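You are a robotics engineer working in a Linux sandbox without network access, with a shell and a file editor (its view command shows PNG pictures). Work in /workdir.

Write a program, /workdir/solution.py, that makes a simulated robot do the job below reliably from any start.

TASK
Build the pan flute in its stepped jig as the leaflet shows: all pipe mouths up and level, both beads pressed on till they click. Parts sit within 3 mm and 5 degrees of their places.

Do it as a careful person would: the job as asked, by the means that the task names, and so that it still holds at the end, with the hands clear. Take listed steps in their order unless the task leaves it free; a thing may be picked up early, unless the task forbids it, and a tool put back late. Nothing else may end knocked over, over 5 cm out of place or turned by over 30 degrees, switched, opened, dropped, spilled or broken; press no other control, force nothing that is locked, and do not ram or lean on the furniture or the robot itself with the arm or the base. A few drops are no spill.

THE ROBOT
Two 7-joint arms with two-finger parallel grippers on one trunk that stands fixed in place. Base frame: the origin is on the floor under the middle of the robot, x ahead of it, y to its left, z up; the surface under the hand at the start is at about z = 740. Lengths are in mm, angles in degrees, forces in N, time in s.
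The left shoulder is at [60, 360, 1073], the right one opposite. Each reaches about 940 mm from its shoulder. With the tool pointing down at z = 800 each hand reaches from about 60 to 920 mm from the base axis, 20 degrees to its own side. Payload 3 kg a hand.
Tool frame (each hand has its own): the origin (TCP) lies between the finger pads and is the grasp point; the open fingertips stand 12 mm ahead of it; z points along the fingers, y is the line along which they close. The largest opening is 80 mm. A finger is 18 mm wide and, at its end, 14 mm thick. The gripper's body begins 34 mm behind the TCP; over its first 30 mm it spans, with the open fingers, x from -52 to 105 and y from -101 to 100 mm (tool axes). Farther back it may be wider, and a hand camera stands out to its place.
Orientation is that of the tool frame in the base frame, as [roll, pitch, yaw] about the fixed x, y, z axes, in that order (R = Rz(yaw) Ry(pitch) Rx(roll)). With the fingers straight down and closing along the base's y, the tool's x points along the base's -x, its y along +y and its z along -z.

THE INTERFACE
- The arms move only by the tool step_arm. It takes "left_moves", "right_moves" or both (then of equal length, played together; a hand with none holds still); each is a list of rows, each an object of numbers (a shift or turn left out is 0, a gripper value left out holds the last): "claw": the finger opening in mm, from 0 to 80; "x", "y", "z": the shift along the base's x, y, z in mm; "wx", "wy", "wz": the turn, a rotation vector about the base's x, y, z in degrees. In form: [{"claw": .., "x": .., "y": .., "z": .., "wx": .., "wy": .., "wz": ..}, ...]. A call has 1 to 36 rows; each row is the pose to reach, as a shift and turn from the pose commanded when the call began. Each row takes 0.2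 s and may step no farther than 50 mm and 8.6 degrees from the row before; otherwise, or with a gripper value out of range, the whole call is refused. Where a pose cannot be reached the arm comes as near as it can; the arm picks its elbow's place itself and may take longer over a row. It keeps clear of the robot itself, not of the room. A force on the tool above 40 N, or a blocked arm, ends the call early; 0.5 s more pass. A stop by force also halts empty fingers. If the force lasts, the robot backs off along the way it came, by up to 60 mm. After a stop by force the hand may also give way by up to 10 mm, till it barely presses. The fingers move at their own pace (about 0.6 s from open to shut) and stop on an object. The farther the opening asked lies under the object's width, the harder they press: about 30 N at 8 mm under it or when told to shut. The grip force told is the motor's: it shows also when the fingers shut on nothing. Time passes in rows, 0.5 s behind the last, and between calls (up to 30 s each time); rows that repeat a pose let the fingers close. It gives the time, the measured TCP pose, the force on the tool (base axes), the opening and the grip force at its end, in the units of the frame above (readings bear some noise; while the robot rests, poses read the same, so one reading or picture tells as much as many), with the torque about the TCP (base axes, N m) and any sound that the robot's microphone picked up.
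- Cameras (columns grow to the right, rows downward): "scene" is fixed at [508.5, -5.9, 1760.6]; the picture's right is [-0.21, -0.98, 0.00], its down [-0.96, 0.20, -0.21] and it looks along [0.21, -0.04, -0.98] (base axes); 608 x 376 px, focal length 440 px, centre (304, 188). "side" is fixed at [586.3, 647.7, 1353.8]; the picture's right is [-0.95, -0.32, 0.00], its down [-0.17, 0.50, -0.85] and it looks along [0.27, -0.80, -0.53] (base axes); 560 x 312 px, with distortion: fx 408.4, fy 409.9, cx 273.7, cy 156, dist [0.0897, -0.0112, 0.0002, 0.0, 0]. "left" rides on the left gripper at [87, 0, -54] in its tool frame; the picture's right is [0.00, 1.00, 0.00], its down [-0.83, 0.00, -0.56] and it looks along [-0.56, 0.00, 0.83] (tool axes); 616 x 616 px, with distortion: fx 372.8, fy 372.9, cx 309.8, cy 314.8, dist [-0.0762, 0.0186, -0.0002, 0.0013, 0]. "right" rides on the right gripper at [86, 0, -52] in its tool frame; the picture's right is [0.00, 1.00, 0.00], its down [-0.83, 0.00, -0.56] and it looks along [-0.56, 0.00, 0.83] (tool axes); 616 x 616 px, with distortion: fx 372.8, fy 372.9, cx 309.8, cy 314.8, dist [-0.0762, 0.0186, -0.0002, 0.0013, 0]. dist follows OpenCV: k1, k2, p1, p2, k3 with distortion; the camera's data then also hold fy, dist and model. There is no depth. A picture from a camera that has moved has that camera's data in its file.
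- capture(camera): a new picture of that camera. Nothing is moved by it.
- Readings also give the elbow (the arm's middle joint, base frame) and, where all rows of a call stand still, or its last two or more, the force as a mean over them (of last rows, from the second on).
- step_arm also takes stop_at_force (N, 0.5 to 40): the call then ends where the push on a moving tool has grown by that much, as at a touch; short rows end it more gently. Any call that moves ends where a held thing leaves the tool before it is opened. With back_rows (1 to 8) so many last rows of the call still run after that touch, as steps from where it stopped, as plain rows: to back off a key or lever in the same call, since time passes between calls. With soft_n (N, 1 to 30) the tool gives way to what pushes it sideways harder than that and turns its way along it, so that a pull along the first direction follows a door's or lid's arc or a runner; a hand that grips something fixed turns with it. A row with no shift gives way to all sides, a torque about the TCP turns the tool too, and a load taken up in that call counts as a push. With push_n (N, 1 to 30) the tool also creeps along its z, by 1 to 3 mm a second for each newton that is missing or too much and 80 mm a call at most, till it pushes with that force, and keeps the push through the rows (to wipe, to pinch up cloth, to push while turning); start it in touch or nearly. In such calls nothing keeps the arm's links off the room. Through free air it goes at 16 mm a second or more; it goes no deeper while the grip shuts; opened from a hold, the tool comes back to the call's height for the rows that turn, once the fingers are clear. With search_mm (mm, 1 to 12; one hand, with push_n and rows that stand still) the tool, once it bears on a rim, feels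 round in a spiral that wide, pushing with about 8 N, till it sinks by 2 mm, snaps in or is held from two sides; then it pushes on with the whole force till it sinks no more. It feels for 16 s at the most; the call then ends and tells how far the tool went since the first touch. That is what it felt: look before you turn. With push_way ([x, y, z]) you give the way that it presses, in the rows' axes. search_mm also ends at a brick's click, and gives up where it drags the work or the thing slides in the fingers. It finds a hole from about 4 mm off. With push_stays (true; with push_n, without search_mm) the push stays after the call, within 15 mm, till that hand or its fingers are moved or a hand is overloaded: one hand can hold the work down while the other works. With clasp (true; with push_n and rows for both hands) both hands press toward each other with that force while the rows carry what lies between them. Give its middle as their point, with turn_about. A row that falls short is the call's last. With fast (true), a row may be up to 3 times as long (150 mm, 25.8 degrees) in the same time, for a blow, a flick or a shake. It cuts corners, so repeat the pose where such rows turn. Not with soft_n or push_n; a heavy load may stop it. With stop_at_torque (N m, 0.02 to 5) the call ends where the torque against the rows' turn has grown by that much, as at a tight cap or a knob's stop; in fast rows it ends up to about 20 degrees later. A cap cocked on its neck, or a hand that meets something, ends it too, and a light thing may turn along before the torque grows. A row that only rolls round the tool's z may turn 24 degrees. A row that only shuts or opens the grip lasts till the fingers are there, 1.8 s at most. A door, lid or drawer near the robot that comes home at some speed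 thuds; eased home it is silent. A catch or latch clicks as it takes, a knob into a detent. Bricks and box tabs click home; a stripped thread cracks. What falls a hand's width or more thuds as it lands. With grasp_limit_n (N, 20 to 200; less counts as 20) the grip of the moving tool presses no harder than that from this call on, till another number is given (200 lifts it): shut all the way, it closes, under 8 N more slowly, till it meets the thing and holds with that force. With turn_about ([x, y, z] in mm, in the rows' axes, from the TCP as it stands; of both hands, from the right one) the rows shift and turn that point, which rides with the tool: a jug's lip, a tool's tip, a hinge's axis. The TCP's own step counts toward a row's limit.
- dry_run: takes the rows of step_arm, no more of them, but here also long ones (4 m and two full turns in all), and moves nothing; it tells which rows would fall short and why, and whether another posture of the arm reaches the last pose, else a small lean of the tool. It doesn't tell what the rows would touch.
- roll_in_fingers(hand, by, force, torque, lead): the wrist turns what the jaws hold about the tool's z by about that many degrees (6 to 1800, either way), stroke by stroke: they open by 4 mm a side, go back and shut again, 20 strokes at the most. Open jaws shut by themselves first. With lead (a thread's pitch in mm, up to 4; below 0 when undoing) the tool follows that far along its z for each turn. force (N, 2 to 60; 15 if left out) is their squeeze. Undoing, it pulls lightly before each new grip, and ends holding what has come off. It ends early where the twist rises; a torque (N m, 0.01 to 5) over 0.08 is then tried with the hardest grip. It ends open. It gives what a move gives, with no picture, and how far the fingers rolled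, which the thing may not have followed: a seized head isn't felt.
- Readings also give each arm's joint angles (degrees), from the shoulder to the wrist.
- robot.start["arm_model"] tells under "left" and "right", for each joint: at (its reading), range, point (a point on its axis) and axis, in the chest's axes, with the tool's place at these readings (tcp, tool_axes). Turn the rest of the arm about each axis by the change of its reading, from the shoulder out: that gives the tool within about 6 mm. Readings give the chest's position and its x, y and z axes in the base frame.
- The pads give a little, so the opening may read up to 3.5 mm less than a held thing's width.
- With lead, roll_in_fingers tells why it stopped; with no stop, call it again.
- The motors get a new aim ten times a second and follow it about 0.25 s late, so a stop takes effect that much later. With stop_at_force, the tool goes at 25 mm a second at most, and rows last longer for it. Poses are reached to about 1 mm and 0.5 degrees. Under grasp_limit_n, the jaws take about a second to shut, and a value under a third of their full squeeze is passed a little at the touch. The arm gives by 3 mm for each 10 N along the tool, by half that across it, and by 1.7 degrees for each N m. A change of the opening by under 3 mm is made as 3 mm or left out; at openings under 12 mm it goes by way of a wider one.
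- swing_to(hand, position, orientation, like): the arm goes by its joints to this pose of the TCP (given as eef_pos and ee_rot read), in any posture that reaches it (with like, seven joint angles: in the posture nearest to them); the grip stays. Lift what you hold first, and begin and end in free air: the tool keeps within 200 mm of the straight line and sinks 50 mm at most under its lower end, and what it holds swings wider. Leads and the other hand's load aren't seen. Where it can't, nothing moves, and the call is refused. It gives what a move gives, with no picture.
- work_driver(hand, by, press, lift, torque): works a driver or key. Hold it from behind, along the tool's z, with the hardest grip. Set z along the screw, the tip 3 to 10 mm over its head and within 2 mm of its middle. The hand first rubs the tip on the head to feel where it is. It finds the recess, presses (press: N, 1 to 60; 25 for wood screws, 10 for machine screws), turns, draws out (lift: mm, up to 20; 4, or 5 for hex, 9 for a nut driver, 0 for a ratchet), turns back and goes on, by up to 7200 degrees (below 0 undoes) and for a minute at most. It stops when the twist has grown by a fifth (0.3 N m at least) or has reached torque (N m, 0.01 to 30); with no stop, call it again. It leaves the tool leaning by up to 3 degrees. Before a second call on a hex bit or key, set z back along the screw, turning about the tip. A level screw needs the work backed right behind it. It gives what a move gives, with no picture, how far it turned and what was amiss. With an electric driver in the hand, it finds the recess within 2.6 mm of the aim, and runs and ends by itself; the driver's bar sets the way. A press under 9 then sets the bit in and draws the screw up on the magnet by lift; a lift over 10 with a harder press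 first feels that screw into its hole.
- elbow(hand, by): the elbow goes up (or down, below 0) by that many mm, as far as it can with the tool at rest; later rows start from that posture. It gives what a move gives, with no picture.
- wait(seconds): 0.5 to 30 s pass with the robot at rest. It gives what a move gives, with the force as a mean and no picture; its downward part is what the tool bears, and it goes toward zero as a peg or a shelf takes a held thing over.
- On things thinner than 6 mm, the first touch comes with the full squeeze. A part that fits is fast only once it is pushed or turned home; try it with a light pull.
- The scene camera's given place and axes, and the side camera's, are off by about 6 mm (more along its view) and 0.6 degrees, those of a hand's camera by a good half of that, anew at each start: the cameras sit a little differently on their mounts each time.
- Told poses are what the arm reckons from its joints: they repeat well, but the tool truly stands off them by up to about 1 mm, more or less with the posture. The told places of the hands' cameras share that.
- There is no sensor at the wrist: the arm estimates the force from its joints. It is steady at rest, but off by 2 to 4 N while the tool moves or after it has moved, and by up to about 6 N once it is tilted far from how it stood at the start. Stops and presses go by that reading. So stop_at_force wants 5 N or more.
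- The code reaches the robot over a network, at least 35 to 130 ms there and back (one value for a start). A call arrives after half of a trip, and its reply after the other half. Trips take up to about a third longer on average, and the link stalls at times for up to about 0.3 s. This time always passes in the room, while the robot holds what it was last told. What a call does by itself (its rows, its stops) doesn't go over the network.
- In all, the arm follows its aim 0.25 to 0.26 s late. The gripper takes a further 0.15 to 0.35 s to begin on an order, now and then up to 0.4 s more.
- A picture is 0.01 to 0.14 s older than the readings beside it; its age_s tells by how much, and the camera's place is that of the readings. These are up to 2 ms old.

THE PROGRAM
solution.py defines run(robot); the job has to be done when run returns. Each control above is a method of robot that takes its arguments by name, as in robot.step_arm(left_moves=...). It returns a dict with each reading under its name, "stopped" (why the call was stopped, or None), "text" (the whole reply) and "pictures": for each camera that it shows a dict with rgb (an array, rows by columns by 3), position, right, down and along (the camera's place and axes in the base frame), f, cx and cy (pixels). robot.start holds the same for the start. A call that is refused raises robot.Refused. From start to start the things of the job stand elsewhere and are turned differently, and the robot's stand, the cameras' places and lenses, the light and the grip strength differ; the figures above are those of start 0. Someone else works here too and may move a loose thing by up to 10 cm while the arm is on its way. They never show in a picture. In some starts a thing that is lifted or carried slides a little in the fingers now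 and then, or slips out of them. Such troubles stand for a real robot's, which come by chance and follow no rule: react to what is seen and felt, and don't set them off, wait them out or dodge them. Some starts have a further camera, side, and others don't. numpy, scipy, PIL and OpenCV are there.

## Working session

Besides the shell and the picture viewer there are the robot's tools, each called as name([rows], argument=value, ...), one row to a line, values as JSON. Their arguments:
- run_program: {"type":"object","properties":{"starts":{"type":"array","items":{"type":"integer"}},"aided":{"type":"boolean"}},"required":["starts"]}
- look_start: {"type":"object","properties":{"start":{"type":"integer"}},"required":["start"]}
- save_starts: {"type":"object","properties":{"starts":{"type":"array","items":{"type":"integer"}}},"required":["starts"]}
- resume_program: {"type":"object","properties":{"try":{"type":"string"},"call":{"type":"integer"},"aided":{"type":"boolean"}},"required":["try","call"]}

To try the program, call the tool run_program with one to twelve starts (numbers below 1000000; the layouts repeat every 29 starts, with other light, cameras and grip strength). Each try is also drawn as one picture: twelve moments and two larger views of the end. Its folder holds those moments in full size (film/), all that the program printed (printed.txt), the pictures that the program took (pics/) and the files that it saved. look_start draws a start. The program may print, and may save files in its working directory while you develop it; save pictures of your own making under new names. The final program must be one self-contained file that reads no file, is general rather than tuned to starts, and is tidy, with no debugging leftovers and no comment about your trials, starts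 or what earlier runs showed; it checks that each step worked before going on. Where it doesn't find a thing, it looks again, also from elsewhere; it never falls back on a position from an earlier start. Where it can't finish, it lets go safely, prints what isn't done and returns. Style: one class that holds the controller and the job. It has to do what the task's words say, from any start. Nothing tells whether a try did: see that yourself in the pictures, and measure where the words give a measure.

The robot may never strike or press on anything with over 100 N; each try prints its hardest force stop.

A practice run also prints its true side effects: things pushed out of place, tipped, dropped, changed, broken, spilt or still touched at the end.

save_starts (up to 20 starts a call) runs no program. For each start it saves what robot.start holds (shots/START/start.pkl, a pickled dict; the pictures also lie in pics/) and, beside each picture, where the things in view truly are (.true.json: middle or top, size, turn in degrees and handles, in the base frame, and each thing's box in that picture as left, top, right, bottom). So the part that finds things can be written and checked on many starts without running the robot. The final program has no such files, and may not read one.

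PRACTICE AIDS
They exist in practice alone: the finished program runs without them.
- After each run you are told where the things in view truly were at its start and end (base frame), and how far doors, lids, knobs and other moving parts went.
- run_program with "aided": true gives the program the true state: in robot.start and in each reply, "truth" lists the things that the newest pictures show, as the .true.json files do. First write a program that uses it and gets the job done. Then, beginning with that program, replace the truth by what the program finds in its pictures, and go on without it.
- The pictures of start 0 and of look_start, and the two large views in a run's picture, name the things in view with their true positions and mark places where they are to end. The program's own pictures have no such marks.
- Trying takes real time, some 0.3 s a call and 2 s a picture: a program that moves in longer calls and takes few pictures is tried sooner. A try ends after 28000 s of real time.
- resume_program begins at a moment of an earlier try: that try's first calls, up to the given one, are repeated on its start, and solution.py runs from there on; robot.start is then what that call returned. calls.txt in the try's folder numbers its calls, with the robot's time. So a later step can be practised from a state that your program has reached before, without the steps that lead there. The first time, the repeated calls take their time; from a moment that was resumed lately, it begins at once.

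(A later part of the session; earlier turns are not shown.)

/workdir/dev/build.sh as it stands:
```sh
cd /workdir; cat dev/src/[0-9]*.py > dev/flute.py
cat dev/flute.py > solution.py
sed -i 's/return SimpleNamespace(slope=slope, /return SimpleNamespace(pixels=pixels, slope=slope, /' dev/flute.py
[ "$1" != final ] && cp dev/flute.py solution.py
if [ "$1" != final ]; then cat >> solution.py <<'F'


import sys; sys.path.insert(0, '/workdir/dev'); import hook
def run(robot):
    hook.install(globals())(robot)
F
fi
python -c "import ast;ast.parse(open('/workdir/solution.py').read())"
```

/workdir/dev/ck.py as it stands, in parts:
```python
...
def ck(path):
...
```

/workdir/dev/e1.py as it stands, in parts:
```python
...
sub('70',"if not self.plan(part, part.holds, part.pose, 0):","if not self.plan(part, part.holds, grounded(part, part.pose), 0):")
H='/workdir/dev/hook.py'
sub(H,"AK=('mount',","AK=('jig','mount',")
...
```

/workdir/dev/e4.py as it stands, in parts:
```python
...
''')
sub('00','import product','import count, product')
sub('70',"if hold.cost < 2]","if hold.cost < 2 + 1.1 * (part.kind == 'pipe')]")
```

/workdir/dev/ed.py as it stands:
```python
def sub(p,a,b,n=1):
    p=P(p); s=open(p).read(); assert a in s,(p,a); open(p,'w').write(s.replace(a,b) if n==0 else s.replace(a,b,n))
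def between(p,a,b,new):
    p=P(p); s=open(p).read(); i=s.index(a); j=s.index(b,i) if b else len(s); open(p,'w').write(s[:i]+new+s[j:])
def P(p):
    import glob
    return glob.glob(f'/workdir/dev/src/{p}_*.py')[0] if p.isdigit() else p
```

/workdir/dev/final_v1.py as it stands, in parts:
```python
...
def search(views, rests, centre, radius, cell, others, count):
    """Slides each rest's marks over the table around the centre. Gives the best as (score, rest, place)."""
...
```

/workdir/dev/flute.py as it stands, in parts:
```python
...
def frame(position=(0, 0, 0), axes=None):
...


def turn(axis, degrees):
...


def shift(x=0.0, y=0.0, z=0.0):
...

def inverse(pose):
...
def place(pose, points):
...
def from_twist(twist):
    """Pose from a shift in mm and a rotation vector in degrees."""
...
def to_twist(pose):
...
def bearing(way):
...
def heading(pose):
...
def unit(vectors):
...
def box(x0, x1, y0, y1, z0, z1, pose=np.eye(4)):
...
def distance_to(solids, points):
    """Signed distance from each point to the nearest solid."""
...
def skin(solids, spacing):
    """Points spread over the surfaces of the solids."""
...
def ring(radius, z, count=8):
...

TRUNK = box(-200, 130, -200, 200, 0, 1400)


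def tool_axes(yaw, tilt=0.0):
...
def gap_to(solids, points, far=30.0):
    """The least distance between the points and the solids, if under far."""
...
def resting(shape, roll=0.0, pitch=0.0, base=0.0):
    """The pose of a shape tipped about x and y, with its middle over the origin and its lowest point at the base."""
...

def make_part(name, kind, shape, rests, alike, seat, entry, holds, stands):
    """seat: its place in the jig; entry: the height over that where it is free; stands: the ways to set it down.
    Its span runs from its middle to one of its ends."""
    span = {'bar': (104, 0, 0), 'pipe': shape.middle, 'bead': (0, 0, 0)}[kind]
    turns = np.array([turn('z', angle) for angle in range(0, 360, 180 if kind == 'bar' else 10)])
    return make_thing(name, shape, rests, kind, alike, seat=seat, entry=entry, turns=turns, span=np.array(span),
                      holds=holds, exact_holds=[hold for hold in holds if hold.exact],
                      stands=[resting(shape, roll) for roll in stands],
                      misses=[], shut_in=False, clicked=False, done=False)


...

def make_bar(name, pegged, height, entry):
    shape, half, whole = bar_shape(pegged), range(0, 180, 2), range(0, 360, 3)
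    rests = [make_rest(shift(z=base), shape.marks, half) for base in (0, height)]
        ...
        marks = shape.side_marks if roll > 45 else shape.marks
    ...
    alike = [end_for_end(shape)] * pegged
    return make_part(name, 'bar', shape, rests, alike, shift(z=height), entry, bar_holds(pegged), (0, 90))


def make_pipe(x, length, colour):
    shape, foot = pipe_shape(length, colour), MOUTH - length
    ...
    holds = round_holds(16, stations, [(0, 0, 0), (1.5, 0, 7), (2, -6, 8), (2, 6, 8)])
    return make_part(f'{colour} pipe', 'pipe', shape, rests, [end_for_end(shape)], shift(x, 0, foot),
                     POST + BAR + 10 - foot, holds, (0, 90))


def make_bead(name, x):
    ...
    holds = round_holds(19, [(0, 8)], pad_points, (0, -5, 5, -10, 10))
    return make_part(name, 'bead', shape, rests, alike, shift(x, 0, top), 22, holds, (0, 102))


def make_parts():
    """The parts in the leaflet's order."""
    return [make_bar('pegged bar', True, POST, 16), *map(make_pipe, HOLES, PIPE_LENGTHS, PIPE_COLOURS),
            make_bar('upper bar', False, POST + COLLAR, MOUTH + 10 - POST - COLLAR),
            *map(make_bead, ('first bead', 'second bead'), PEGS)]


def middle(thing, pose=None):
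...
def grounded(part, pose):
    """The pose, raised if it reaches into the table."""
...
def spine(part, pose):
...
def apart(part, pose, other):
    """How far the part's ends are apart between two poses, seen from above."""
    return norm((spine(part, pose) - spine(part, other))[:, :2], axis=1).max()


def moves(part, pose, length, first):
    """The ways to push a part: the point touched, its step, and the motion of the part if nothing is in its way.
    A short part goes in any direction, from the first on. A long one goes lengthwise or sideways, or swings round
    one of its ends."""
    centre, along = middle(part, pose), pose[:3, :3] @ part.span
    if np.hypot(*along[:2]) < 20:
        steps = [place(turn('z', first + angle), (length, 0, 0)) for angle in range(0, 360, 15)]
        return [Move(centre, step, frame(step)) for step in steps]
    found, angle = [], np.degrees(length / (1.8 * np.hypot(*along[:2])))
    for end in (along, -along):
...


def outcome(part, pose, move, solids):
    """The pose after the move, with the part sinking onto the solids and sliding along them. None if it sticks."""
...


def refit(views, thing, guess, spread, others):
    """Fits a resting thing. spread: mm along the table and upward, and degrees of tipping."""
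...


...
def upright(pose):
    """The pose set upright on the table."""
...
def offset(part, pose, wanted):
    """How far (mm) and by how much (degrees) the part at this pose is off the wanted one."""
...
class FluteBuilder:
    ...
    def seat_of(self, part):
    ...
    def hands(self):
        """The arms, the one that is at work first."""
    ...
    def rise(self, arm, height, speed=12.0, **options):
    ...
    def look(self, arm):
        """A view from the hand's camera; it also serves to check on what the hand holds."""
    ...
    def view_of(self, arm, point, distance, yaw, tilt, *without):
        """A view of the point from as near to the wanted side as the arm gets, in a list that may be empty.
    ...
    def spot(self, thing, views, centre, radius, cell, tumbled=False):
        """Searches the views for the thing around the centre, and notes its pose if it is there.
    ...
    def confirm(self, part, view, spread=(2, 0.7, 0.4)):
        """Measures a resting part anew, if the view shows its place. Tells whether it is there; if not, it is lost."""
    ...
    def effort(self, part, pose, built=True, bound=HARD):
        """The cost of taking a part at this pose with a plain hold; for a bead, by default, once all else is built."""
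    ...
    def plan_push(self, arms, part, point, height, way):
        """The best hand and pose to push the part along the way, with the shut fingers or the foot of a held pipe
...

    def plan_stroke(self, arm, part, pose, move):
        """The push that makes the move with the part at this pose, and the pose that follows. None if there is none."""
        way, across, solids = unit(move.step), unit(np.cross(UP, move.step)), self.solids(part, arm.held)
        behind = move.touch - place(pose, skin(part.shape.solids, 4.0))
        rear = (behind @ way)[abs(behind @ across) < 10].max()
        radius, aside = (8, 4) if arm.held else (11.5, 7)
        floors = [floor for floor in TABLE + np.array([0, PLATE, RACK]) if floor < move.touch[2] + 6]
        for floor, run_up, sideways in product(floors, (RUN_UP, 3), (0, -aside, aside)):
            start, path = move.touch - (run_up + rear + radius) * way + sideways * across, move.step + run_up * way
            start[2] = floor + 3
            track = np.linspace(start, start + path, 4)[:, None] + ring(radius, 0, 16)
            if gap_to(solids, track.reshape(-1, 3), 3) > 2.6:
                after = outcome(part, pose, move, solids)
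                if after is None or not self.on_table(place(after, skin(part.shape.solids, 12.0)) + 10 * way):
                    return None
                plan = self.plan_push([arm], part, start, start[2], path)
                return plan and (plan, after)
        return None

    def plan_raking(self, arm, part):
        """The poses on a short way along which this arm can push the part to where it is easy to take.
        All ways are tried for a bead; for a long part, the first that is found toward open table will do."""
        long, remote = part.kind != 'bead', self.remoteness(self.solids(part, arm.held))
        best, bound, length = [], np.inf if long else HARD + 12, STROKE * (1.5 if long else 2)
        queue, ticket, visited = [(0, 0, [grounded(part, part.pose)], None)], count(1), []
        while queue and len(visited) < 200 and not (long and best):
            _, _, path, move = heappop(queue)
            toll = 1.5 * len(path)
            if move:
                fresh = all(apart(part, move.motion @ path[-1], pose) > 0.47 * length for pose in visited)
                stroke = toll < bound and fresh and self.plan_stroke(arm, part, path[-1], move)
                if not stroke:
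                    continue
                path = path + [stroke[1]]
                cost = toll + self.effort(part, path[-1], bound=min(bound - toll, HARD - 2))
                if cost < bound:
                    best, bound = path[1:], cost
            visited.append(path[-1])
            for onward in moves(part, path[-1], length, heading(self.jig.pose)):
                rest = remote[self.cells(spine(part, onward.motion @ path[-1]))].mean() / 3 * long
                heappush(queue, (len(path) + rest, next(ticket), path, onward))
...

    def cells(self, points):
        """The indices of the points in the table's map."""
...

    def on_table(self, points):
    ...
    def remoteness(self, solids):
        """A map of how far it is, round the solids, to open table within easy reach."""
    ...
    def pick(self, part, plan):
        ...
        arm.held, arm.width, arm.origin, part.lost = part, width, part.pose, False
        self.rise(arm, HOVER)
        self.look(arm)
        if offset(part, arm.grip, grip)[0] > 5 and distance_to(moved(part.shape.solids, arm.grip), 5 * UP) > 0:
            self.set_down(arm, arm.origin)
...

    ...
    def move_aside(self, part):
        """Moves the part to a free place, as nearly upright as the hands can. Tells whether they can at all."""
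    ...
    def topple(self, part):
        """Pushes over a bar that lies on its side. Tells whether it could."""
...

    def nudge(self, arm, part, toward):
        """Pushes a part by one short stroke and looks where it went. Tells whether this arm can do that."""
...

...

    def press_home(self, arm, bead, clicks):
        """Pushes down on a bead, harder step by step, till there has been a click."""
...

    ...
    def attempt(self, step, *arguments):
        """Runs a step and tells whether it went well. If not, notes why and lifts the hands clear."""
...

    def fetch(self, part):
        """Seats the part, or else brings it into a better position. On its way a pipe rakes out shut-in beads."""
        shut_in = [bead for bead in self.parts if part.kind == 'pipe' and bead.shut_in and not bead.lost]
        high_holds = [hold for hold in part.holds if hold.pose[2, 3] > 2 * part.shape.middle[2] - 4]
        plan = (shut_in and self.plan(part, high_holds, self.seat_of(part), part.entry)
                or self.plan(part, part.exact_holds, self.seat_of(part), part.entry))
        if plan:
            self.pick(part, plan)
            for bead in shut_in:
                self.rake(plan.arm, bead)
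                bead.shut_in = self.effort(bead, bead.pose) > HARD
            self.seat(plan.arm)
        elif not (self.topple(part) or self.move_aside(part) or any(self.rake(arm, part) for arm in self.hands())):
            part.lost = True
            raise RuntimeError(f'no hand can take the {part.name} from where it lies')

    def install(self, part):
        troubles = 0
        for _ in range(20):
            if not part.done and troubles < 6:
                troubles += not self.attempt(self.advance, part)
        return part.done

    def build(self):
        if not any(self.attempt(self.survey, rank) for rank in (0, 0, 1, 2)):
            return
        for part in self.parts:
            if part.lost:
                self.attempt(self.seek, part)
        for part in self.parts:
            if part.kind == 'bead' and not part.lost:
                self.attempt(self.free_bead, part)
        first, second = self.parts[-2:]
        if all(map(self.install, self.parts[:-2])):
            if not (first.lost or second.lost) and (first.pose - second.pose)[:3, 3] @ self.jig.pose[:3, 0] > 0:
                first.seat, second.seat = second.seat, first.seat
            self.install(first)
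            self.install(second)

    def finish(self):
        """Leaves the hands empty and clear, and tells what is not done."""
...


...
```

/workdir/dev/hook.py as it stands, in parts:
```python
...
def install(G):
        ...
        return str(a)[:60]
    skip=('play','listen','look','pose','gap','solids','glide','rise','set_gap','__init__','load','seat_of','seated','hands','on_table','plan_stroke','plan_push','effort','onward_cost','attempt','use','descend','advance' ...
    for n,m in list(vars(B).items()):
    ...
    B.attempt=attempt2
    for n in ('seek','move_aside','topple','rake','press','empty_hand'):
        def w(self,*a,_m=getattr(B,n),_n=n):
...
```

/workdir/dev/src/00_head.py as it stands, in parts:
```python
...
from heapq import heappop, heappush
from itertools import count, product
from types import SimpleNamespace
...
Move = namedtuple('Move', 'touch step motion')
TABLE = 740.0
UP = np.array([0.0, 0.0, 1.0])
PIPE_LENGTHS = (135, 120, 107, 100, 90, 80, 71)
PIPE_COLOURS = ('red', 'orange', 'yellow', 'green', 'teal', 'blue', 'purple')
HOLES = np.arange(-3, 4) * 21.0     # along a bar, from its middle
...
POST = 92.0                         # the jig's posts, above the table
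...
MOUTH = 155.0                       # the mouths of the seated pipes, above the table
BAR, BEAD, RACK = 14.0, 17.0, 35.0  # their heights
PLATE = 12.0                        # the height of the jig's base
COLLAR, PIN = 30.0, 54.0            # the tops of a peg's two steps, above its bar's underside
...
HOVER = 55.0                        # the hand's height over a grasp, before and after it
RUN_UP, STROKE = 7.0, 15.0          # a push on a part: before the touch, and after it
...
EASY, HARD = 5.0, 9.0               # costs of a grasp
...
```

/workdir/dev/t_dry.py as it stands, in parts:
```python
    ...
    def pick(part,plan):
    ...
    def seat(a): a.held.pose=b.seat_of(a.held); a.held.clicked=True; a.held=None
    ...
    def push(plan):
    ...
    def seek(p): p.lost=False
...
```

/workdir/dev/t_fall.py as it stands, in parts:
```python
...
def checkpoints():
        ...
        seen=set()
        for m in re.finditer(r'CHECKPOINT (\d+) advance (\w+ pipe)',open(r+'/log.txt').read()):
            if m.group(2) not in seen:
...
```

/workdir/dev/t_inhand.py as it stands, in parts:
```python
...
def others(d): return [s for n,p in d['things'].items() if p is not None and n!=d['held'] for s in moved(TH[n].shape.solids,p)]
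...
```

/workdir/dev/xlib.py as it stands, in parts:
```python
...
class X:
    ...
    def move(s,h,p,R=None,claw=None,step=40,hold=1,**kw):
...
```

```bash
cd /workdir && cat > dev/e5.py <<'E'
import sys; sys.path.insert(0,'/workdir/dev')
from ed import *
sub('00','import count, product','import product')
sub('60','''    """How far the part's ends are apart between two poses, seen from above."""
    return norm((spine(part, pose) - spine(part, other))[:, :2], axis=1).max()
''','''    """How far the part's ends are apart between two poses, seen from above and whichever way round it lies."""
    return min(norm((spine(part, pose)[::order] - spine(part, other))[:, :2], axis=1).max() for order in (1, -1))
''')
between('60','def moves(part','    found, angle','''def moves(part, pose, length, first):
    """The ways to push a part: the point touched, its step, and the motion of the part if nothing is in its way.
    A short part goes in any direction, from the first on. A long one goes lengthwise or sideways, or swings round
    one of its ends."""
    centre, along = middle(part, pose), pose[:3, :3] @ part.span
    if np.hypot(*along[:2]) < 20:
        steps = [place(turn('z', first + angle), (length, 0, 0)) for angle in range(0, 360, 15)]
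        return [Move(centre, step, frame(step)) for step in steps]
''')
between('60','def outcome(','def refit(','''def ease(part, pose, surface, solids):
    """The pose shifted and turned a little, so that the points of the part's surface reach less into the solids."""
    points, centre, size = place(pose, surface), middle(part, pose), norm(part.shape.solids[0].half) / 1.7
    depths = -distance_to(solids, points)
    points, depths = points[depths > 0], depths[depths > 0]
    normals = (distance_to(solids, points[:, None] + 0.1 * np.eye(3)) + depths[:, None]) / 0.1
    rows = np.c_[normals, np.cross(points - centre, normals) / size] * depths[:, None]
    way = np.linalg.solve(rows.T @ rows + 0.05 * depths.max(initial=0.1) ** 2 * np.eye(6), rows.T @ depths ** 2)
    return frame(centre) @ from_twist(np.r_[way[:3], np.degrees(way[3:] / size)]) @ frame(-centre) @ pose


def outcome(part, before, move, solids):
    """The pose after the move, with the part sinking onto the solids and sliding along them. None if it sticks."""
    surface, pose = skin(part.shape.solids, 6.0), before
    solids = [TABLE_TOP] + [s for s in solids if gap_to([s], place(pose, surface), 50) < 50]
    share = from_twist(to_twist(frame(-move.touch) @ move.motion @ frame(move.touch)) / 8)
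    for _ in range(8):
        pose = frame(move.touch - UP) @ share @ frame(-move.touch) @ pose
        for _ in range(3):
            pose = ease(part, pose, surface, solids)
    went = place(pose @ inverse(before), move.touch) - move.touch
    free = went @ move.step > 0.65 * move.step @ move.step and gap_to(solids, place(pose, surface)) > -1.2
    return pose if free and middle(part, pose)[2] < middle(part, before)[2] + 4 else None


''')
sub('50',"TRUNK = box(-200, 130, -200, 200, 0, 1400)\n","TRUNK = box(-200, 130, -200, 200, 0, 1400)\nTABLE_TOP = box(0, 2000, -1000, 1000, 0, TABLE)\n")
sub('60','''def make_part(name, kind, shape, rests, alike, seat, entry, holds, stands):
    """seat: its place in the jig; entry: the height over that where it is free; stands: the ways to set it down.
    Its span runs from its middle to one of its ends."""''','''def make_part(name, kind, step, shape, rests, alike, seat, entry, holds, stands):
    """step: its number in the leaflet; seat: its place in the jig; entry: the height over that where it is free;
    stands: the ways to set it down. Its span runs from its middle to one of its ends."""''')
sub('60','''                      stands=[resting(shape, roll) for roll in stands],
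                      misses=[], shut_in''','''                      high_holds=[hold for hold in holds if hold.pose[2, 3] > 2 * shape.middle[2] - 4],
                      stands=[resting(shape, roll) for roll in stands], step=step,
                      toil=0, misses=[], shut_in''')
sub('60',"def make_bar(name, pegged, height, entry):","def make_bar(name, step, pegged, height, entry):")
sub('60',"make_part(name, 'bar', shape","make_part(name, 'bar', step, shape")
sub('60',"def make_pipe(x, length, colour):","def make_pipe(step, x, length, colour):")
sub('60',"'pipe', shape, rests","'pipe', step, shape, rests")
sub('60',"'bead', shape, rests","'bead', 6, shape, rests")
between('60',"    return [make_bar('pegged bar'","            *map(make_bead",'''    return [make_bar('pegged bar', 2, True, POST, 16),
            *map(make_pipe, (3, 3, 3, 4, 4, 4, 4), HOLES, PIPE_LENGTHS, PIPE_COLOURS),
            make_bar('upper bar', 5, False, POST + COLLAR, MOUTH + 10 - POST - COLLAR),
''')
between('70','    def plan_stroke(','    def cells(','''    def plan_stroke(self, arm, part, pose, move):
        """The push that makes the move with the part at this pose; it also tells the pose after. Or None."""
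        way, across, solids = unit(move.step), unit(np.cross(UP, move.step)), self.solids(part, arm.held)
        behind = move.touch - place(pose, skin(part.shape.solids, 4.0))
        rear = (behind @ way)[abs(behind @ across) < 10].max()
        radius, aside = (8, 4 * (part.kind != 'bead')) if arm.held else (11.5, 7)
        floors = [z for z in TABLE + np.array([0, PLATE, RACK]) if z < move.touch[2] + 6 * (part.kind != 'bead')]
        for floor, run_up, sideways in product(floors, (RUN_UP, 3), (0, -aside, aside)):
            start, path = move.touch - (run_up + rear + radius) * way + sideways * across, move.step + run_up * way
            start[2] = floor + 3
            track = np.linspace(start, start + path, 4)[:, None] + ring(radius, 0, 16)
            if gap_to(solids, track.reshape(-1, 3), 3) > 2.6:
                after = outcome(part, pose, move, solids)
                if after is None or not self.on_table(place(after, skin(part.shape.solids, 12.0)) + 10 * way):
                    return None
                plan = self.plan_push([arm], part, start, start[2], path)
                return plan and SimpleNamespace(arm=arm, tool=shift(z=-1.2) @ plan.tool, way=path, after=after)
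        return None

    def plan_raking(self, arm, part):
        """The poses on a way along which this arm can push the part to where it is easy to take. For a bead it is
        the best way that touches nothing; for a long part, the first that is found toward open table."""
        long, remote = part.kind != 'bead', self.remoteness(self.solids(part, arm.held))
        best, bound, length = [], np.inf if long else HARD + 12, STROKE * (1.5 if long else 2)
        queue, visited = [(0, 0, 0, [grounded(part, part.pose)], None)], []
        while queue and len(visited) < 200 and not (long and best):
            *_, path, move = heappop(queue)
            toll = 1.5 * len(path)
            if move:
                aim = move.motion @ path[-1]
                fresh = toll < bound and all(apart(part, aim, pose) > 0.47 * length for pose in visited)
                plan = fresh and self.plan_stroke(arm, part, path[-1], move)
                if not plan or not long and apart(part, aim, plan.after) > 1:
                    continue
                path = path + [plan.after]
                cost = toll + self.effort(part, plan.after, bound=min(bound - toll, HARD - 2))
                if cost < bound:
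                    best, bound = path[1:], cost
            visited.append(path[-1])
            for k, onward in enumerate(moves(part, path[-1], length, heading(self.jig.pose))):
                to_go = remote[self.cells(spine(part, onward.motion @ path[-1]))].mean() / 3 * long
                heappush(queue, (len(path) + to_go, len(visited), k, path, onward))
        return best

''')
between('70','    def nudge(','    def press_home(','''    def nudge(self, arm, part, stop):
        """Pushes a part by one short stroke toward a pose and looks where it went. Tells whether this arm can."""
        far, way = apart(part, part.pose, stop), middle(part, stop) - middle(part)
        options = moves(part, part.pose, min(far, STROKE * (1 if part.kind == 'bead' else 1.5)), bearing(way))
        options.sort(key=lambda move: apart(part, move.motion @ part.pose, stop))
        plans = filter(None, (self.plan_stroke(arm, part, part.pose, move) for move in options[:8]))
        plan = min(plans, key=lambda other: apart(part, other.after, stop), default=None)
        if not plan or apart(part, plan.after, stop) > far - 2:
            return False
        self.push(plan)
        part.pose, part.lost = plan.after, True
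        if not self.follow(part, [self.look(arm)], 5):
            if not self.follow(part, self.view_of(arm, middle(part), 280, 0, -10, part), 9):
                self.seek(part)
        return True

    def follow(self, part, views, slack):
        """Measures a part that has been pushed. Tells whether it was found near where it should be."""
        if part.kind == 'bead':
            return any(self.confirm(part, view, (slack, 0.4, 0.1)) for view in views)
        return self.spot(part, views, middle(part), 6 * slack, 2.0, True)

    def rake(self, arm, part):
        """Pushes a part toward where it is easy to take. Tells whether this arm has moved it."""
        stops, strokes, plans = [], 0, 0
        while strokes < 40 and plans < 10 and (stops or self.effort(part, part.pose) > HARD - 2):
            if not stops:
                stops, plans = self.plan_raking(arm, part), plans + 1
            if not stops:
                break
            distances = np.array([apart(part, part.pose, stop) for stop in stops])
            if distances[0] < (4 if len(stops) == 1 else 9) or distances.argmin() > 0:
                stops.pop(0)
            elif distances[0] < 45 and self.nudge(arm, part, stops[0]):
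                strokes += 1
            else:
                stops = []
        return strokes > 0

    def rake_with_pipe(self, part):
        """Borrows the longest other pipe to rake the part out, then seats that pipe. Tells whether that was done."""
        pegged, upper, pipe = self.parts[0], self.parts[-3], self.parts[1 + (part is self.parts[1])]
        if pipe.lost or not pegged.done or self.effort(part, part.pose) < HARD - 2:
            return False
        pipe.entry = (upper if upper.done else pegged).seat[2, 3] + BAR + 10 - pipe.seat[2, 3]
        outward = min((middle(part) - arm.points[0] for arm in self.arms), key=norm)
        site = upright(frame(middle(part))) @ turn('z', bearing(outward))
        goals = [site @ shift(beyond, 0, 10) @ turn('y', -leaning) for beyond, leaning in ((45, 0), (30, 15), (0, 30))]
        plan = next(filter(None, (self.plan(pipe, pipe.high_holds, goal, pipe.entry) for goal in goals)), None)
        if not plan:
            return False
        before, pipe.done = part.pose, False
        self.pick(pipe, plan)
        self.attempt(self.rake, plan.arm, part)
        if plan.arm.held:
            self.seat(plan.arm)
        part.lost = True
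        return apart(part, part.pose, before) > 5

''')
sub('70','''        self.rise(arm, HOVER)
        self.look(arm)
        if offset(part, arm.grip''','''        points, solids = place(part.pose, skin(part.shape.solids, 4.0)), self.solids(part)
        self.rise(arm, next((z for z in np.arange(HOVER, 150, 10) if gap_to(solids, points + (z - 6) * UP) > 0), HOVER))
        self.look(arm)
        if offset(part, arm.grip''')
between('70','    def fetch(','    def finish(','''    def fetch(self, part):
        """Seats the part, or else brings it into a better position. On its way a pipe rakes out shut-in beads."""
        shut_in = [bead for bead in self.parts if part.kind == 'pipe' and bead.shut_in and not bead.lost]
        plan = (shut_in and self.plan(part, part.high_holds, self.seat_of(part), part.entry)
                or self.plan(part, part.exact_holds, self.seat_of(part), part.entry))
        if plan:
            self.pick(part, plan)
            for bead in shut_in:
                self.rake(plan.arm, bead)
                bead.shut_in = self.effort(bead, bead.pose) > HARD
            self.seat(plan.arm)
        elif not (self.topple(part) or self.move_aside(part) or any(self.rake(arm, part) for arm in self.hands())
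                  or self.rake_with_pipe(part)):
            part.lost = True
            self.seek(part)
            raise RuntimeError(f'no hand can take the {part.name} from where it lies')

    def install(self, parts):
        """Works through the leaflet's steps. Within a step, a part that makes much trouble waits for the others."""
        while undone := [part for part in parts if not part.done]:
            part = min(undone, key=lambda other: (other.step, other.toil // 10))
            if part.toil >= 30:
                return False
            part.toil += 1 if self.attempt(self.advance, part) else 4
        return True

    def build(self):
        if not any(self.attempt(self.survey, rank) for rank in (0, 0, 1, 2)):
            return
        for part in self.parts:
            if part.lost:
                self.attempt(self.seek, part)
        for part in self.parts:
            if part.kind == 'bead' and not part.lost:
                self.attempt(self.free_bead, part)
        first, second = self.parts[-2:]
        if self.install(self.parts[:-2]):
            if not (first.lost or second.lost) and (first.pose - second.pose)[:3, 3] @ self.jig.pose[:3, 0] > 0:
                first.seat, second.seat = second.seat, first.seat
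            self.install(self.parts)

''')
sub('/workdir/dev/hook.py',"'advance','possible')","'advance','possible','cells','reach','remoteness')")
sub('/workdir/dev/hook.py',"'rake','press'","'rake','rake_with_pipe','press'")
E
python dev/e5.py && sh dev/build.sh; grep -l "^rake" runs/02[679]_*/printed.txt; cat dev/t_dry.py | head -70
```

```text
runs/026_start409/printed.txt
runs/027_start418/printed.txt
runs/027_start425/printed.txt
runs/027_start428/printed.txt
runs/029_start431/printed.txt
runs/029_start438/printed.txt
runs/029_start447/printed.txt
runs/029_start454/printed.txt
runs/029_start457/printed.txt
runs/029_start460/printed.txt
runs/029_start467/printed.txt
runs/029_start476/printed.txt
"""Runs the job's decisions with the handling stubbed out, on saved surveys."""
from t_survey import *
def dry(s,ims,change=None):
    b=FluteBuilder(types.SimpleNamespace(start=start(s),Refused=KeyError)); S=pickle.load(open(f'/workdir/dev/surveys/{s}.pkl','rb')); T,_=true(s)
    for t,p in zip([b.jig,b.rack]+b.parts,S['poses']): t.pose=T[t.name] if p is None else p; t.lost=False
    for p in S['leaflets']:
        l=make_fixture('leaflet',leaflet_shape(),[0]); l.pose=p; l.lost=False; b.leaflets.append(l)
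    b.bare,b.ground,b.unseen=S['bare'],S['ground'],[]
    for a in b.arms: a.calibrated=a.parked=True
    if change: change(b)
    o=[]; t0=[time.time()]
    def say(x):
        dt=time.time()-t0[0]; t0[0]=time.time(); o.append(x+(f'({dt:.0f}s)' if dt>3 else ''))
    def J(p): return str(place(inverse(b.jig.pose),p[:3,3] if p.ndim==2 else p)[:2].round().astype(int).tolist()).replace(' ','')
    def pick(part,plan):
        a=plan.arm; say(part.name[:3]+':'+desc(part,plan)); a.held,a.grip,a.width=part,inverse(plan.hold.pose),plan.hold.width
        b.readings[a.name+'_finger_gap']=a.width
        for x in b.arms: x.parked=x is not a
    def seat(a): a.held.pose=b.seat_of(a.held); a.held.clicked=True; a.held=None
    def set_down(a,places):
        part=a.held; tools=(np.reshape(places,(-1,1,4,4))@part.turns@inverse(a.grip)).reshape(-1,4,4)
        _,k=cheapest(a,shift(z=3)@tools,slant(tools),a.width+SPARE,b.solids(part),[30*UP]); goal=tools[k]@a.grip
        ims.append(top(b,f'{s} {part.name}',moved(part.shape.solids,goal))); say(f'->{J(goal)}lean{lean(goal):.0f}/{len(places)}')
        if part.kind=='bead' and lean(goal)>50: goal=shift(*middle(part,goal)[:2],TABLE)@turn('z',np.degrees(np.arctan2(goal[1,2],goal[0,2]))+90)@resting(part.shape,90)
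        part.pose=goal; a.held=None
    def push(plan):
        say(f'p{plan.cost:.0f}'); plan.arm.aim=plan.tool
        for p in b.parts:
            if p.lost and p.kind=='bar': p.pose=shift(*(middle(p)+.55*plan.way)[:2],TABLE)@turn('z',heading(p.pose))
    rt=b.plan_raking
    def rake_target(a,bead):
        t=rt(a,bead); say(f'rake{J(bead.pose)}>'+''.join(map(J,t))+(' e%.1f'%b.effort(bead,shift(*t[-1][:2],TABLE)) if t else '')); return t
    def seek(p): p.lost=False
    b.pick,b.seat,b.set_down,b.push,b.plan_raking,b.seek=pick,seat,set_down,push,rake_target,seek
    b.survey=lambda r:None; b.look=lambda a:None; b.inspect=lambda a,v:None; b.confirm=b.spot=lambda *a:True; b.rise=lambda *a:None
    t1=time.time(); b.build(); print(s,*o,'OK' if all(p.done for p in b.parts) else f'FAILED {b.trouble}',round(time.time()-t1),flush=True)
if __name__=='__main__':
    ims=[]
    for s in sys.argv[2:]: dry(int(s),ims)
    if ims: mont(ims,4,sys.argv[1],.7)
```

```bash
cd /workdir && cat > dev/t_beadplan.py <<'E'
import ck as C; from ck import *
import final_v1 as old, time, re
def mk(M,path):
    C.FluteBuilder=M.FluteBuilder; return C.ck(path)
for r in sys.argv[1:]:
    L=open(f'/workdir/runs/{r}/log.txt').read(); m=re.search(r'\] plan_raking (\w+) (\w+ bead)',L); n=int(re.findall(r'CHECKPOINT (\d+) advance',L[:m.start()])[-1]); name=re.findall(r'CHECKPOINT \d+ advance (.*)',L[:m.start()])[-1]
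    for M in (old,flute):
        b=mk(M,f'{r}/ck_{n:03d}.pkl'); P={p.name:p for p in b.parts}; t=P[name]; bead=P[m.group(2)]
        plan=b.plan(t,[h for h in t.holds if h.pose[2,3]>2*t.shape.middle[2]-4],b.seat_of(t),t.entry) if t.kind=='pipe' else None
        a=plan.arm if plan else b.arms[m.group(1)=='right']
        if plan: a.held=t; a.grip=inverse(plan.approach); b.readings=dict(b.readings); b.readings[a.name+'_finger_gap']=14; t.pose=shift(z=300)@t.pose
        t0=time.time(); s=b.plan_raking(a,bead); J=inverse(b.jig.pose)
        print(r[-3:],M.__name__[:5],name[:4],*[str(place(J,middle(bead,x) if x.ndim==2 else x)[:2].round().astype(int).tolist()).replace(' ','') for x in [bead.pose]+s],f'{time.time()-t0:.0f}s',flush=True)
E
export OMP_NUM_THREADS=1 OPENBLAS_NUM_THREADS=1; R=$(grep -l "^rake" runs/02[679]_*/printed.txt | cut -d/ -f2); (python dev/t_beadplan.py $(echo "$R" | head -6) > v/f1.txt 2>&1 &); python dev/t_beadplan.py $(echo "$R" | tail -6) > v/f2.txt 2>&1; sleep 20; cat v/f1.txt v/f2.txt
```

```text
409 final red  [26,72] [56,72] [86,72] [116,72] [145,65] [145,35] 12s
409 flute red  [26,72] [56,72] [86,72] [116,72] [145,65] [145,35] 26s
418 final red  [-109,76] [-131,55] [-138,26] [-138,-4] [-138,-34] [-138,-64] [-138,-94] 18s
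418 flute red  [-109,76] [-135,61] [-135,31] [-135,1] [-135,-29] [-135,-59] [-120,-85] 46s
425 final red  [-18,66] [12,66] [42,66] [72,66] [102,66] [132,66] [162,66] 17s
425 flute red  [-18,66] [12,66] [42,66] [72,66] [102,66] [132,66] [162,66] 38s
428 final red  [-299,-2] [-273,13] [-265,42] [-244,63] [-218,78] 7s
428 flute red  [-299,-2] [-273,13] [-265,42] [-244,63] [-218,78] 11s
431 final red  [103,65] [133,65] [163,65] 4s
431 flute red  [103,65] [133,65] [163,65] 6s
438 final red  [26,72] [56,72] [86,72] [116,72] [145,64] [145,34] 13s
438 flute red  [26,72] [56,72] [86,72] [116,72] [145,64] [145,34] 26s
447 final red  [-109,76] [-131,54] [-138,25] [-138,-5] [-138,-35] [-138,-65] [-138,-95] 15s
447 flute red  [-109,76] [-135,61] [-135,31] [-135,1] [-135,-29] [-135,-59] [-120,-85] 46s
454 final red  [-19,66] [11,66] [41,66] [71,66] [101,66] [131,66] [161,66] 17s
454 flute red  [-19,66] [11,66] [41,66] [71,66] [101,66] [131,66] [161,66] 40s
457 final red  [-300,-2] [-274,13] [-266,42] [-245,64] [-219,79] 7s
457 flute red  [-300,-2] [-274,13] [-266,42] [-245,64] [-219,79] 13s
460 final red  [103,65] [133,65] [163,65] 4s
460 flute red  [103,65] [133,65] [163,65] 6s
467 final red  [26,72] [56,72] [86,72] [116,72] [145,64] [145,34] 12s
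467 flute red  [26,72] [56,72] [86,72] [116,72] [145,64] [145,34] 26s
476 final red  [-109,75] [-138,83] [-164,68] [-194,68] [-223,60] [-252,52] [-281,45] [-302,23] 18s
476 flute red  [-109,75] [-138,67] [-138,37] [-146,8] [-146,-22] [-146,-52] [-146,-82] 43s
```

```bash
cd /workdir && echo 031_start506/ck_094.pkl > dev/resume.txt && cat > dev/exp.py <<'E'
def experiment(b):
    b.readings=b.robot.r.start
    for a in b.arms: a.aim=b.pose(a)
    b.build(); b.finish()
E
sh dev/build.sh; cat dev/lg.sh dev/f.sh
```

```text
# lg.sh RUN pattern [n] [width] : log from the pattern on
sed -n "/$2/,\$p" /workdir/runs/$1/log.txt | grep -v "^\[ *[0-9]*\] \(confirm\|inspect\|sight_jig\|use\|above_seat\|CHECKPOINT\|view_of\|release\|check_seat\)" | grep -v "${5:-zzzz}" | sed -E 's/q \[[^]]*\]//; s/^\[ *[0-9]+\] //; s/namespace.*//; s/ +/ /g; s/claw=None //; s/stop_at_force/saf/' | cut -c1-${4:-200} | head -${3:-40}
sed -E 's/q \[[^]]*\]//; s/^\[ *[0-9]+\] //; s/namespace.*//; s/ +/ /g; s/bead17[^ ]*749[^ ]*//g; s/claw=None //; s/stop_at_force/saf/' | grep -vE "^ ?(TRUE *$|confirm|inspect|sight_jig|CHECKP|\[ ?[0-9-]|plan|park|release|check_seat)" | cut -c1-${1:-170}
```

resume_program(try="030_start506", call=112, aided=false)

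```text
start 506: the program ran to its end; ended at 755 s after 288 calls; force stops 0; side effects: none; picture: runs/032_start506/film.png
truly, at the start (base frame, mm): pegged flute bar middle [685.0, -228.0, 767.0], turned 127.0 degrees; upper flute bar middle [746.0, -364.0, 747.0], turned 0.0 degrees; flute pipe middle [835.0, 48.0, 812.0], turned -90.0 degrees; flute pipe middle [685.0, 48.0, 805.0], turned -90.0 degrees; flute pipe middle [810.0, 92.0, 798.0], turned -90.0 degrees; flute pipe middle [710.0, 92.0, 795.0], turned -90.0 degrees; flute pipe middle [785.0, 48.0, 790.0], turned -90.0 degrees; flute pipe middle [735.0, 48.0, 785.0], turned -90.0 degrees; flute pipe middle [760.0, 92.0, 780.0], turned -90.0 degrees; locking bead middle [634.0, -20.0, 749.0], turned 98.0 degrees; locking bead middle [604.0, -372.0, 749.0], turned 107.0 degrees; teal gift box left front ear middle [663.0, 286.0, 741.0], turned to -0.0 degrees (shut 90.0, open 0.0); teal gift box left side middle [663.0, 383.0, 741.0], turned to -0.0 degrees (shut 90.0, open 0.0); teal gift box wall top middle [765.0, 257.0, 741.0], turned to -0.0 degrees (shut 90.0, open 0.0); teal gift box front wall middle [765.0, 286.0, 741.0], turned to -0.0 degrees (shut 90.0, open 0.0); teal gift box inner wall middle [765.0, 228.0, 741.0], turned to -0.0 degrees (shut 90.0, open 0.0)
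truly, at the end (base frame, mm): pegged flute bar middle [816.0, -135.0, 859.0], turned 90.0 degrees; upper flute bar middle [816.0, -136.0, 869.0], turned 90.0 degrees; flute pipe middle [816.0, -72.0, 828.0], turned -59.0 degrees; flute pipe middle [816.0, -93.0, 835.0], turned -57.0 degrees; flute pipe middle [815.0, -115.0, 841.0], turned -34.0 degrees; flute pipe middle [815.0, -136.0, 845.0], turned -8.0 degrees; flute pipe middle [815.0, -157.0, 850.0], turned -1.0 degrees; flute pipe middle [815.0, -177.0, 855.0], turned -79.0 degrees; flute pipe middle [815.0, -198.0, 860.0], turned -32.0 degrees; locking bead middle [816.0, -45.0, 885.0], turned 117.0 degrees; locking bead middle [816.0, -225.0, 885.0], turned 128.0 degrees
truly, parts that move: teal gift box left front ear turns from 90 (shut) to 0 (open) degrees: -0 at the start, -0 to -0 on the way, -0 at the end; teal gift box left side turns from 90 (shut) to 0 (open) degrees: -0 at the start, -0 to -0 on the way, -0 at the end; teal gift box wall top turns from 90 (shut) to 0 (open) degrees: -0 at the start, -0 to -0 on the way, -0 at the end; teal gift box front wall turns from 90 (shut) to 0 (open) degrees: -0 at the start, -0 to -0 on the way, -0 at the end; teal gift box inner wall turns from 90 (shut) to 0 (open) degrees: -0 at the start, -0 to -0 on the way, -0 at the end; teal gift box right front ear turns from 90 (shut) to 0 (open) degrees: -0 at the start, -0 to -0 on the way, -0 at the end
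seek t=215..235 green pipe
rake t=256..417 right green pipe
rake_with_pipe t=235..433 green pipe
seek t=433..454 green pipe
TROUBLE t=492 n=234 green pipe : the green pipe is not in the fingers as it was
TROUBLE t=494 n=235 right : there is no place to set the green pipe down
empty_hand t=494..535 right
seek t=535..558 green pipe
The pan flute is built.
real 692 clock 755.1 clicks 2 leaflets 2
```

```bash
cd /workdir && ls dev/exp.py dev/faults.txt 2>&1; sed -n '/rake_with_pipe green/,/CHECKPOINT .* advance red/p' runs/032_start506/log.txt | grep -E "nudge|follow|plan_raking|fit green|lean|saf|stop_at_force|RAISED|seek" | sh dev/f.sh 150 | head -90
```

```text
ls: cannot access 'dev/faults.txt': No such file or directory
dev/exp.py
 play r n=9 {'saf': 8} t=251.7 at [814.4 -67.7 894.8] err [-0.3 0.2 -0.1 0. -0. -0. ] F [-0.6, 0.4, 2.6] gap 24.6 0.1 
nudge right green pipe [728.4 -38.5 747.1]
 play r n=6 {'saf': 8} t=265.6 at [783.4 -2.2 889.3] err [ 0.1 -0.3 0.1 0.1 0.1 -0.2] F [-0.3, -0.8, 1.4] gap 15.0 32.2 
 play r n=6 {'saf': 10} t=267.3 at [754.7 3.8 889.4] err [ 0.1 -0.8 0.2 0.1 0.1 -0.2] F [0.4, -0.3, 0.7] gap 15.0 32.1 
follow green pipe [#7] 5
 fit green pipe [7] sup 0.88 n 93 at [746.2 42.3 794.9] -12.0 d [ 0. 0. 0. -0. -0. -0.] 0.0s
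 lean 120
follow -> True 1.0s
nudge -> True 17.1s
nudge right green pipe [722.1 -62.5 747.5]
nudge -> False 0.3s
nudge right green pipe [740.8 35.8 790.5]
 play r n=5 {'saf': 8} t=277.7 at [761. -2.5 877.5] err [ 0. -0.6 0.4 -0. -0.2 -0.1] F [-0.9, -0.7, 0.2] gap 15.0 31.8 
 play r n=6 {'saf': 10} t=279.4 at [731.5 4. 877.4] err [-0.6 -0.2 0.3 -0.1 -0.2 -0.1] F [-1.7, 1.4, -0.1] gap 15.0 32.3 
follow green pipe [#8] 5
 fit green pipe [8] sup 0.92 n 100 at [725. 36. 794.1] -18.9 d [ 0. -0. -0. 0. 0. 0.] 0.0s
 lean 120
follow -> True 0.8s
nudge -> True 15.5s
nudge right green pipe [740.8 35.8 790.5]
 play r n=6 {'saf': 8} t=289.0 at [701.6 37.7 911.9] err [-0.3 -0.2 -0.1 0.2 -0.1 0. ] F [-0.3, -1.9, 1.5] gap 15.0 32.0 
 play r n=5 {'saf': 10} t=290.5 at [722.3 30.9 911.6] err [-0.5 -0.1 -0.4 0.1 -0. 0. ] F [0.1, 1.1, -0.2] gap 15.0 32.2 
follow green pipe [#9] 5
 fit green pipe [9] sup 0.83 n 34 at [705.6 -45.8 748. ] 151.4 d [ 0. -0. -0. 0. 0. -0.] 0.0s
 lean 90
follow -> True 0.8s
nudge -> True 13.6s
nudge right green pipe [740.8 35.8 790.5]
nudge -> False 0.2s
nudge right green pipe [714.3 -65.1 747.9]
 play r n=6 {'saf': 8} t=300.2 at [691.5 -23.3 877.3] err [-0.2 -0. 0.2 0.2 -0.1 -0.1] F [-1.2, 0.4, 0.5] gap 15.0 32.0 
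 play r n=6 {'saf': 10} t=301.9 at [716.1 -36.9 876.9] err [-0.3 -0.2 -0.2 0.2 -0.1 -0.1] F [-1.2, 1.6, 1.8] gap 15.0 32.0 
follow green pipe [#10] 5
 fit green pipe [10] sup 0.79 n 72 at [722.4 -61.7 747.9] 156.4 d [ 0. -0. 0. 0. 0. -0.] 0.0s
 lean 74
follow -> True 0.9s
nudge -> True 14.1s
nudge right green pipe [711.6 -71.1 747.9]
 play r n=5 {'saf': 8} t=311.5 at [778.5 7.1 877. ] err [ 0.1 -0.3 -0. 0.1 0.2 -0. ] F [0.6, 1.2, 0.8] gap 15.0 32.0 
 play r n=6 {'saf': 10} t=313.3 at [753.3 18.1 876.8] err [-0.2 -0.1 -0.2 0.1 0.2 -0. ] F [1.6, 0.7, -0.3] gap 15.0 32.3 
follow green pipe [#11] 5
 fit green pipe [11] sup 0.73 n 36 at [720. -58. 760.3] 169.0 d [-0. -0. -0. 0. -0. 0.] 0.0s
 lean 98
follow -> True 0.8s
nudge -> True 15.3s
nudge right green pipe [711.6 -71.1 747.9]
 play r n=6 {'saf': 8} t=322.2 at [755.5 -34.8 876.1] err [-0.1 -0.2 -0.3 -0.1 0.2 0. ] F [0.4, 1.6, 0.8] gap 15.0 31.7 
 play r n=5 {'saf': 10} t=323.8 at [733.7 -31. 876. ] err [ 0. -0.7 -0.4 -0.1 0.2 0. ] F [1.9, 0.7, 0.3] gap 15.0 31.7 
follow green pipe [#12] 5
 fit green pipe [12] sup 0.88 n 100 at [735.8 26.8 788.6] -22.7 d [ 0. -0. -0. 0. 0. -0.] 0.0s
 lean 117
follow -> True 1.0s
nudge -> True 14.0s
nudge right green pipe [711.6 -71.1 747.9]
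 play r n=6 {'saf': 8} t=333.6 at [695.2 -20.9 876.1] err [-0.4 -0.3 -0.3 -0. -0. 0. ] F [-1.8, 0.1, 1.1] gap 15.0 31.7 
 play r n=5 {'saf': 10} t=335.1 at [718.1 -30.3 876.3] err [-0.2 -0.4 -0.1 -0. 0.1 -0.1] F [-1.5, 1.2, 1.2] gap 15.0 31.6 
follow green pipe [#13] 5
 fit green pipe [13] sup 0.85 n 66 at [716. -69.9 748.1] 158.8 d [ 0. 0. 0. 0. 0. -0.] 0.0s
 lean 90
follow -> True 1.1s
nudge -> True 15.4s
nudge right green pipe [711.6 -71.1 747.9]
 play r n=6 {'saf': 8} t=344.9 at [772.1 7.9 876.4] err [ 0. -0.2 -0.7 0.1 -0. 0.1] F [-1.1, -0.6, 1.0] gap 15.0 32.3 
 play r n=4 {'saf': 10} t=346.3 at [754.9 14.9 877.5] err [ 0.2 0. 0.4 0.1 -0. 0.1] F [0.8, 1.6, -0.3] gap 15.0 32.5 
follow green pipe [#14] 5
 fit green pipe [14] sup 0.61 n 67 at [719.6 -62.3 801.2] 167.5 d [-0. -0. -0. 0. -0. -0.] 0.0s
 lean 123
follow -> True 1.0s
nudge -> True 14.2s
nudge right green pipe [711.6 -71.1 747.9]
nudge -> False 0.5s
nudge right green pipe [696.2 -63. 792.9]
 play r n=5 {'saf': 8} t=357.0 at [762.2 -8.8 876.3] err [-0.4 -0.2 -0.1 -0. -0.2 0.2] F [-0.8, 0.6, 0.2] gap 15.0 32.0 
 play r n=6 {'saf': 10} t=358.8 at [733.2 -2.4 876.5] err [-0.7 -0.4 0.1 -0. -0.2 0.1] F [0.4, -0.4, 0.6] gap 15.0 32.4 
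follow green pipe [#15] 5
 fit green pipe [15] sup 0.85 n 89 at [731.4 23.6 748.8] -32.0 d [-0. 0. 0. 0. -0. 0.] 0.0s
 lean 90
follow -> True 1.0s
nudge -> True 15.7s
nudge right green pipe [696.2 -63. 792.9]
 play r n=6 {'saf': 8} t=368.4 at [674.8 -22.8 876.1] err [-0.7 -0.1 -0.3 0. 0.1 0.1] F [-0.8, 0.9, 0.3] gap 15.0 31.6 
 play r n=5 {'saf': 10} t=370.0 at [694.6 -35.4 876.6] err [-0.7 -0.4 0.2 0. 0.1 0. ] F [0.2, 1.4, 0.9] gap 15.0 32.0 
follow green pipe [#16] 5
 fit green pipe [16] sup 0.81 n 60 at [693.7 -69.4 748. ] 158.3 d [-0. 0. -0. -0. -0. -0.] 0.0s
 lean 90
follow -> True 1.1s
nudge -> True 14.5s
nudge right green pipe [696.2 -63. 792.9]
 play r n=5 {'saf': 8} t=379.8 at [758.9 23.4 876.3] err [-0.4 -0.4 -0.2 0.1 0. 0.2] F [-1.1, 1.5, 0.3] gap 15.0 31.6 
 play r n=4 {'saf': 10} t=381.1 at [742. 30.4 876.5] err [ 0.3 -0.3 0. 0.1 0. 0.2] F [0.1, 0.8, 0.6] gap 15.0 32.2 
```

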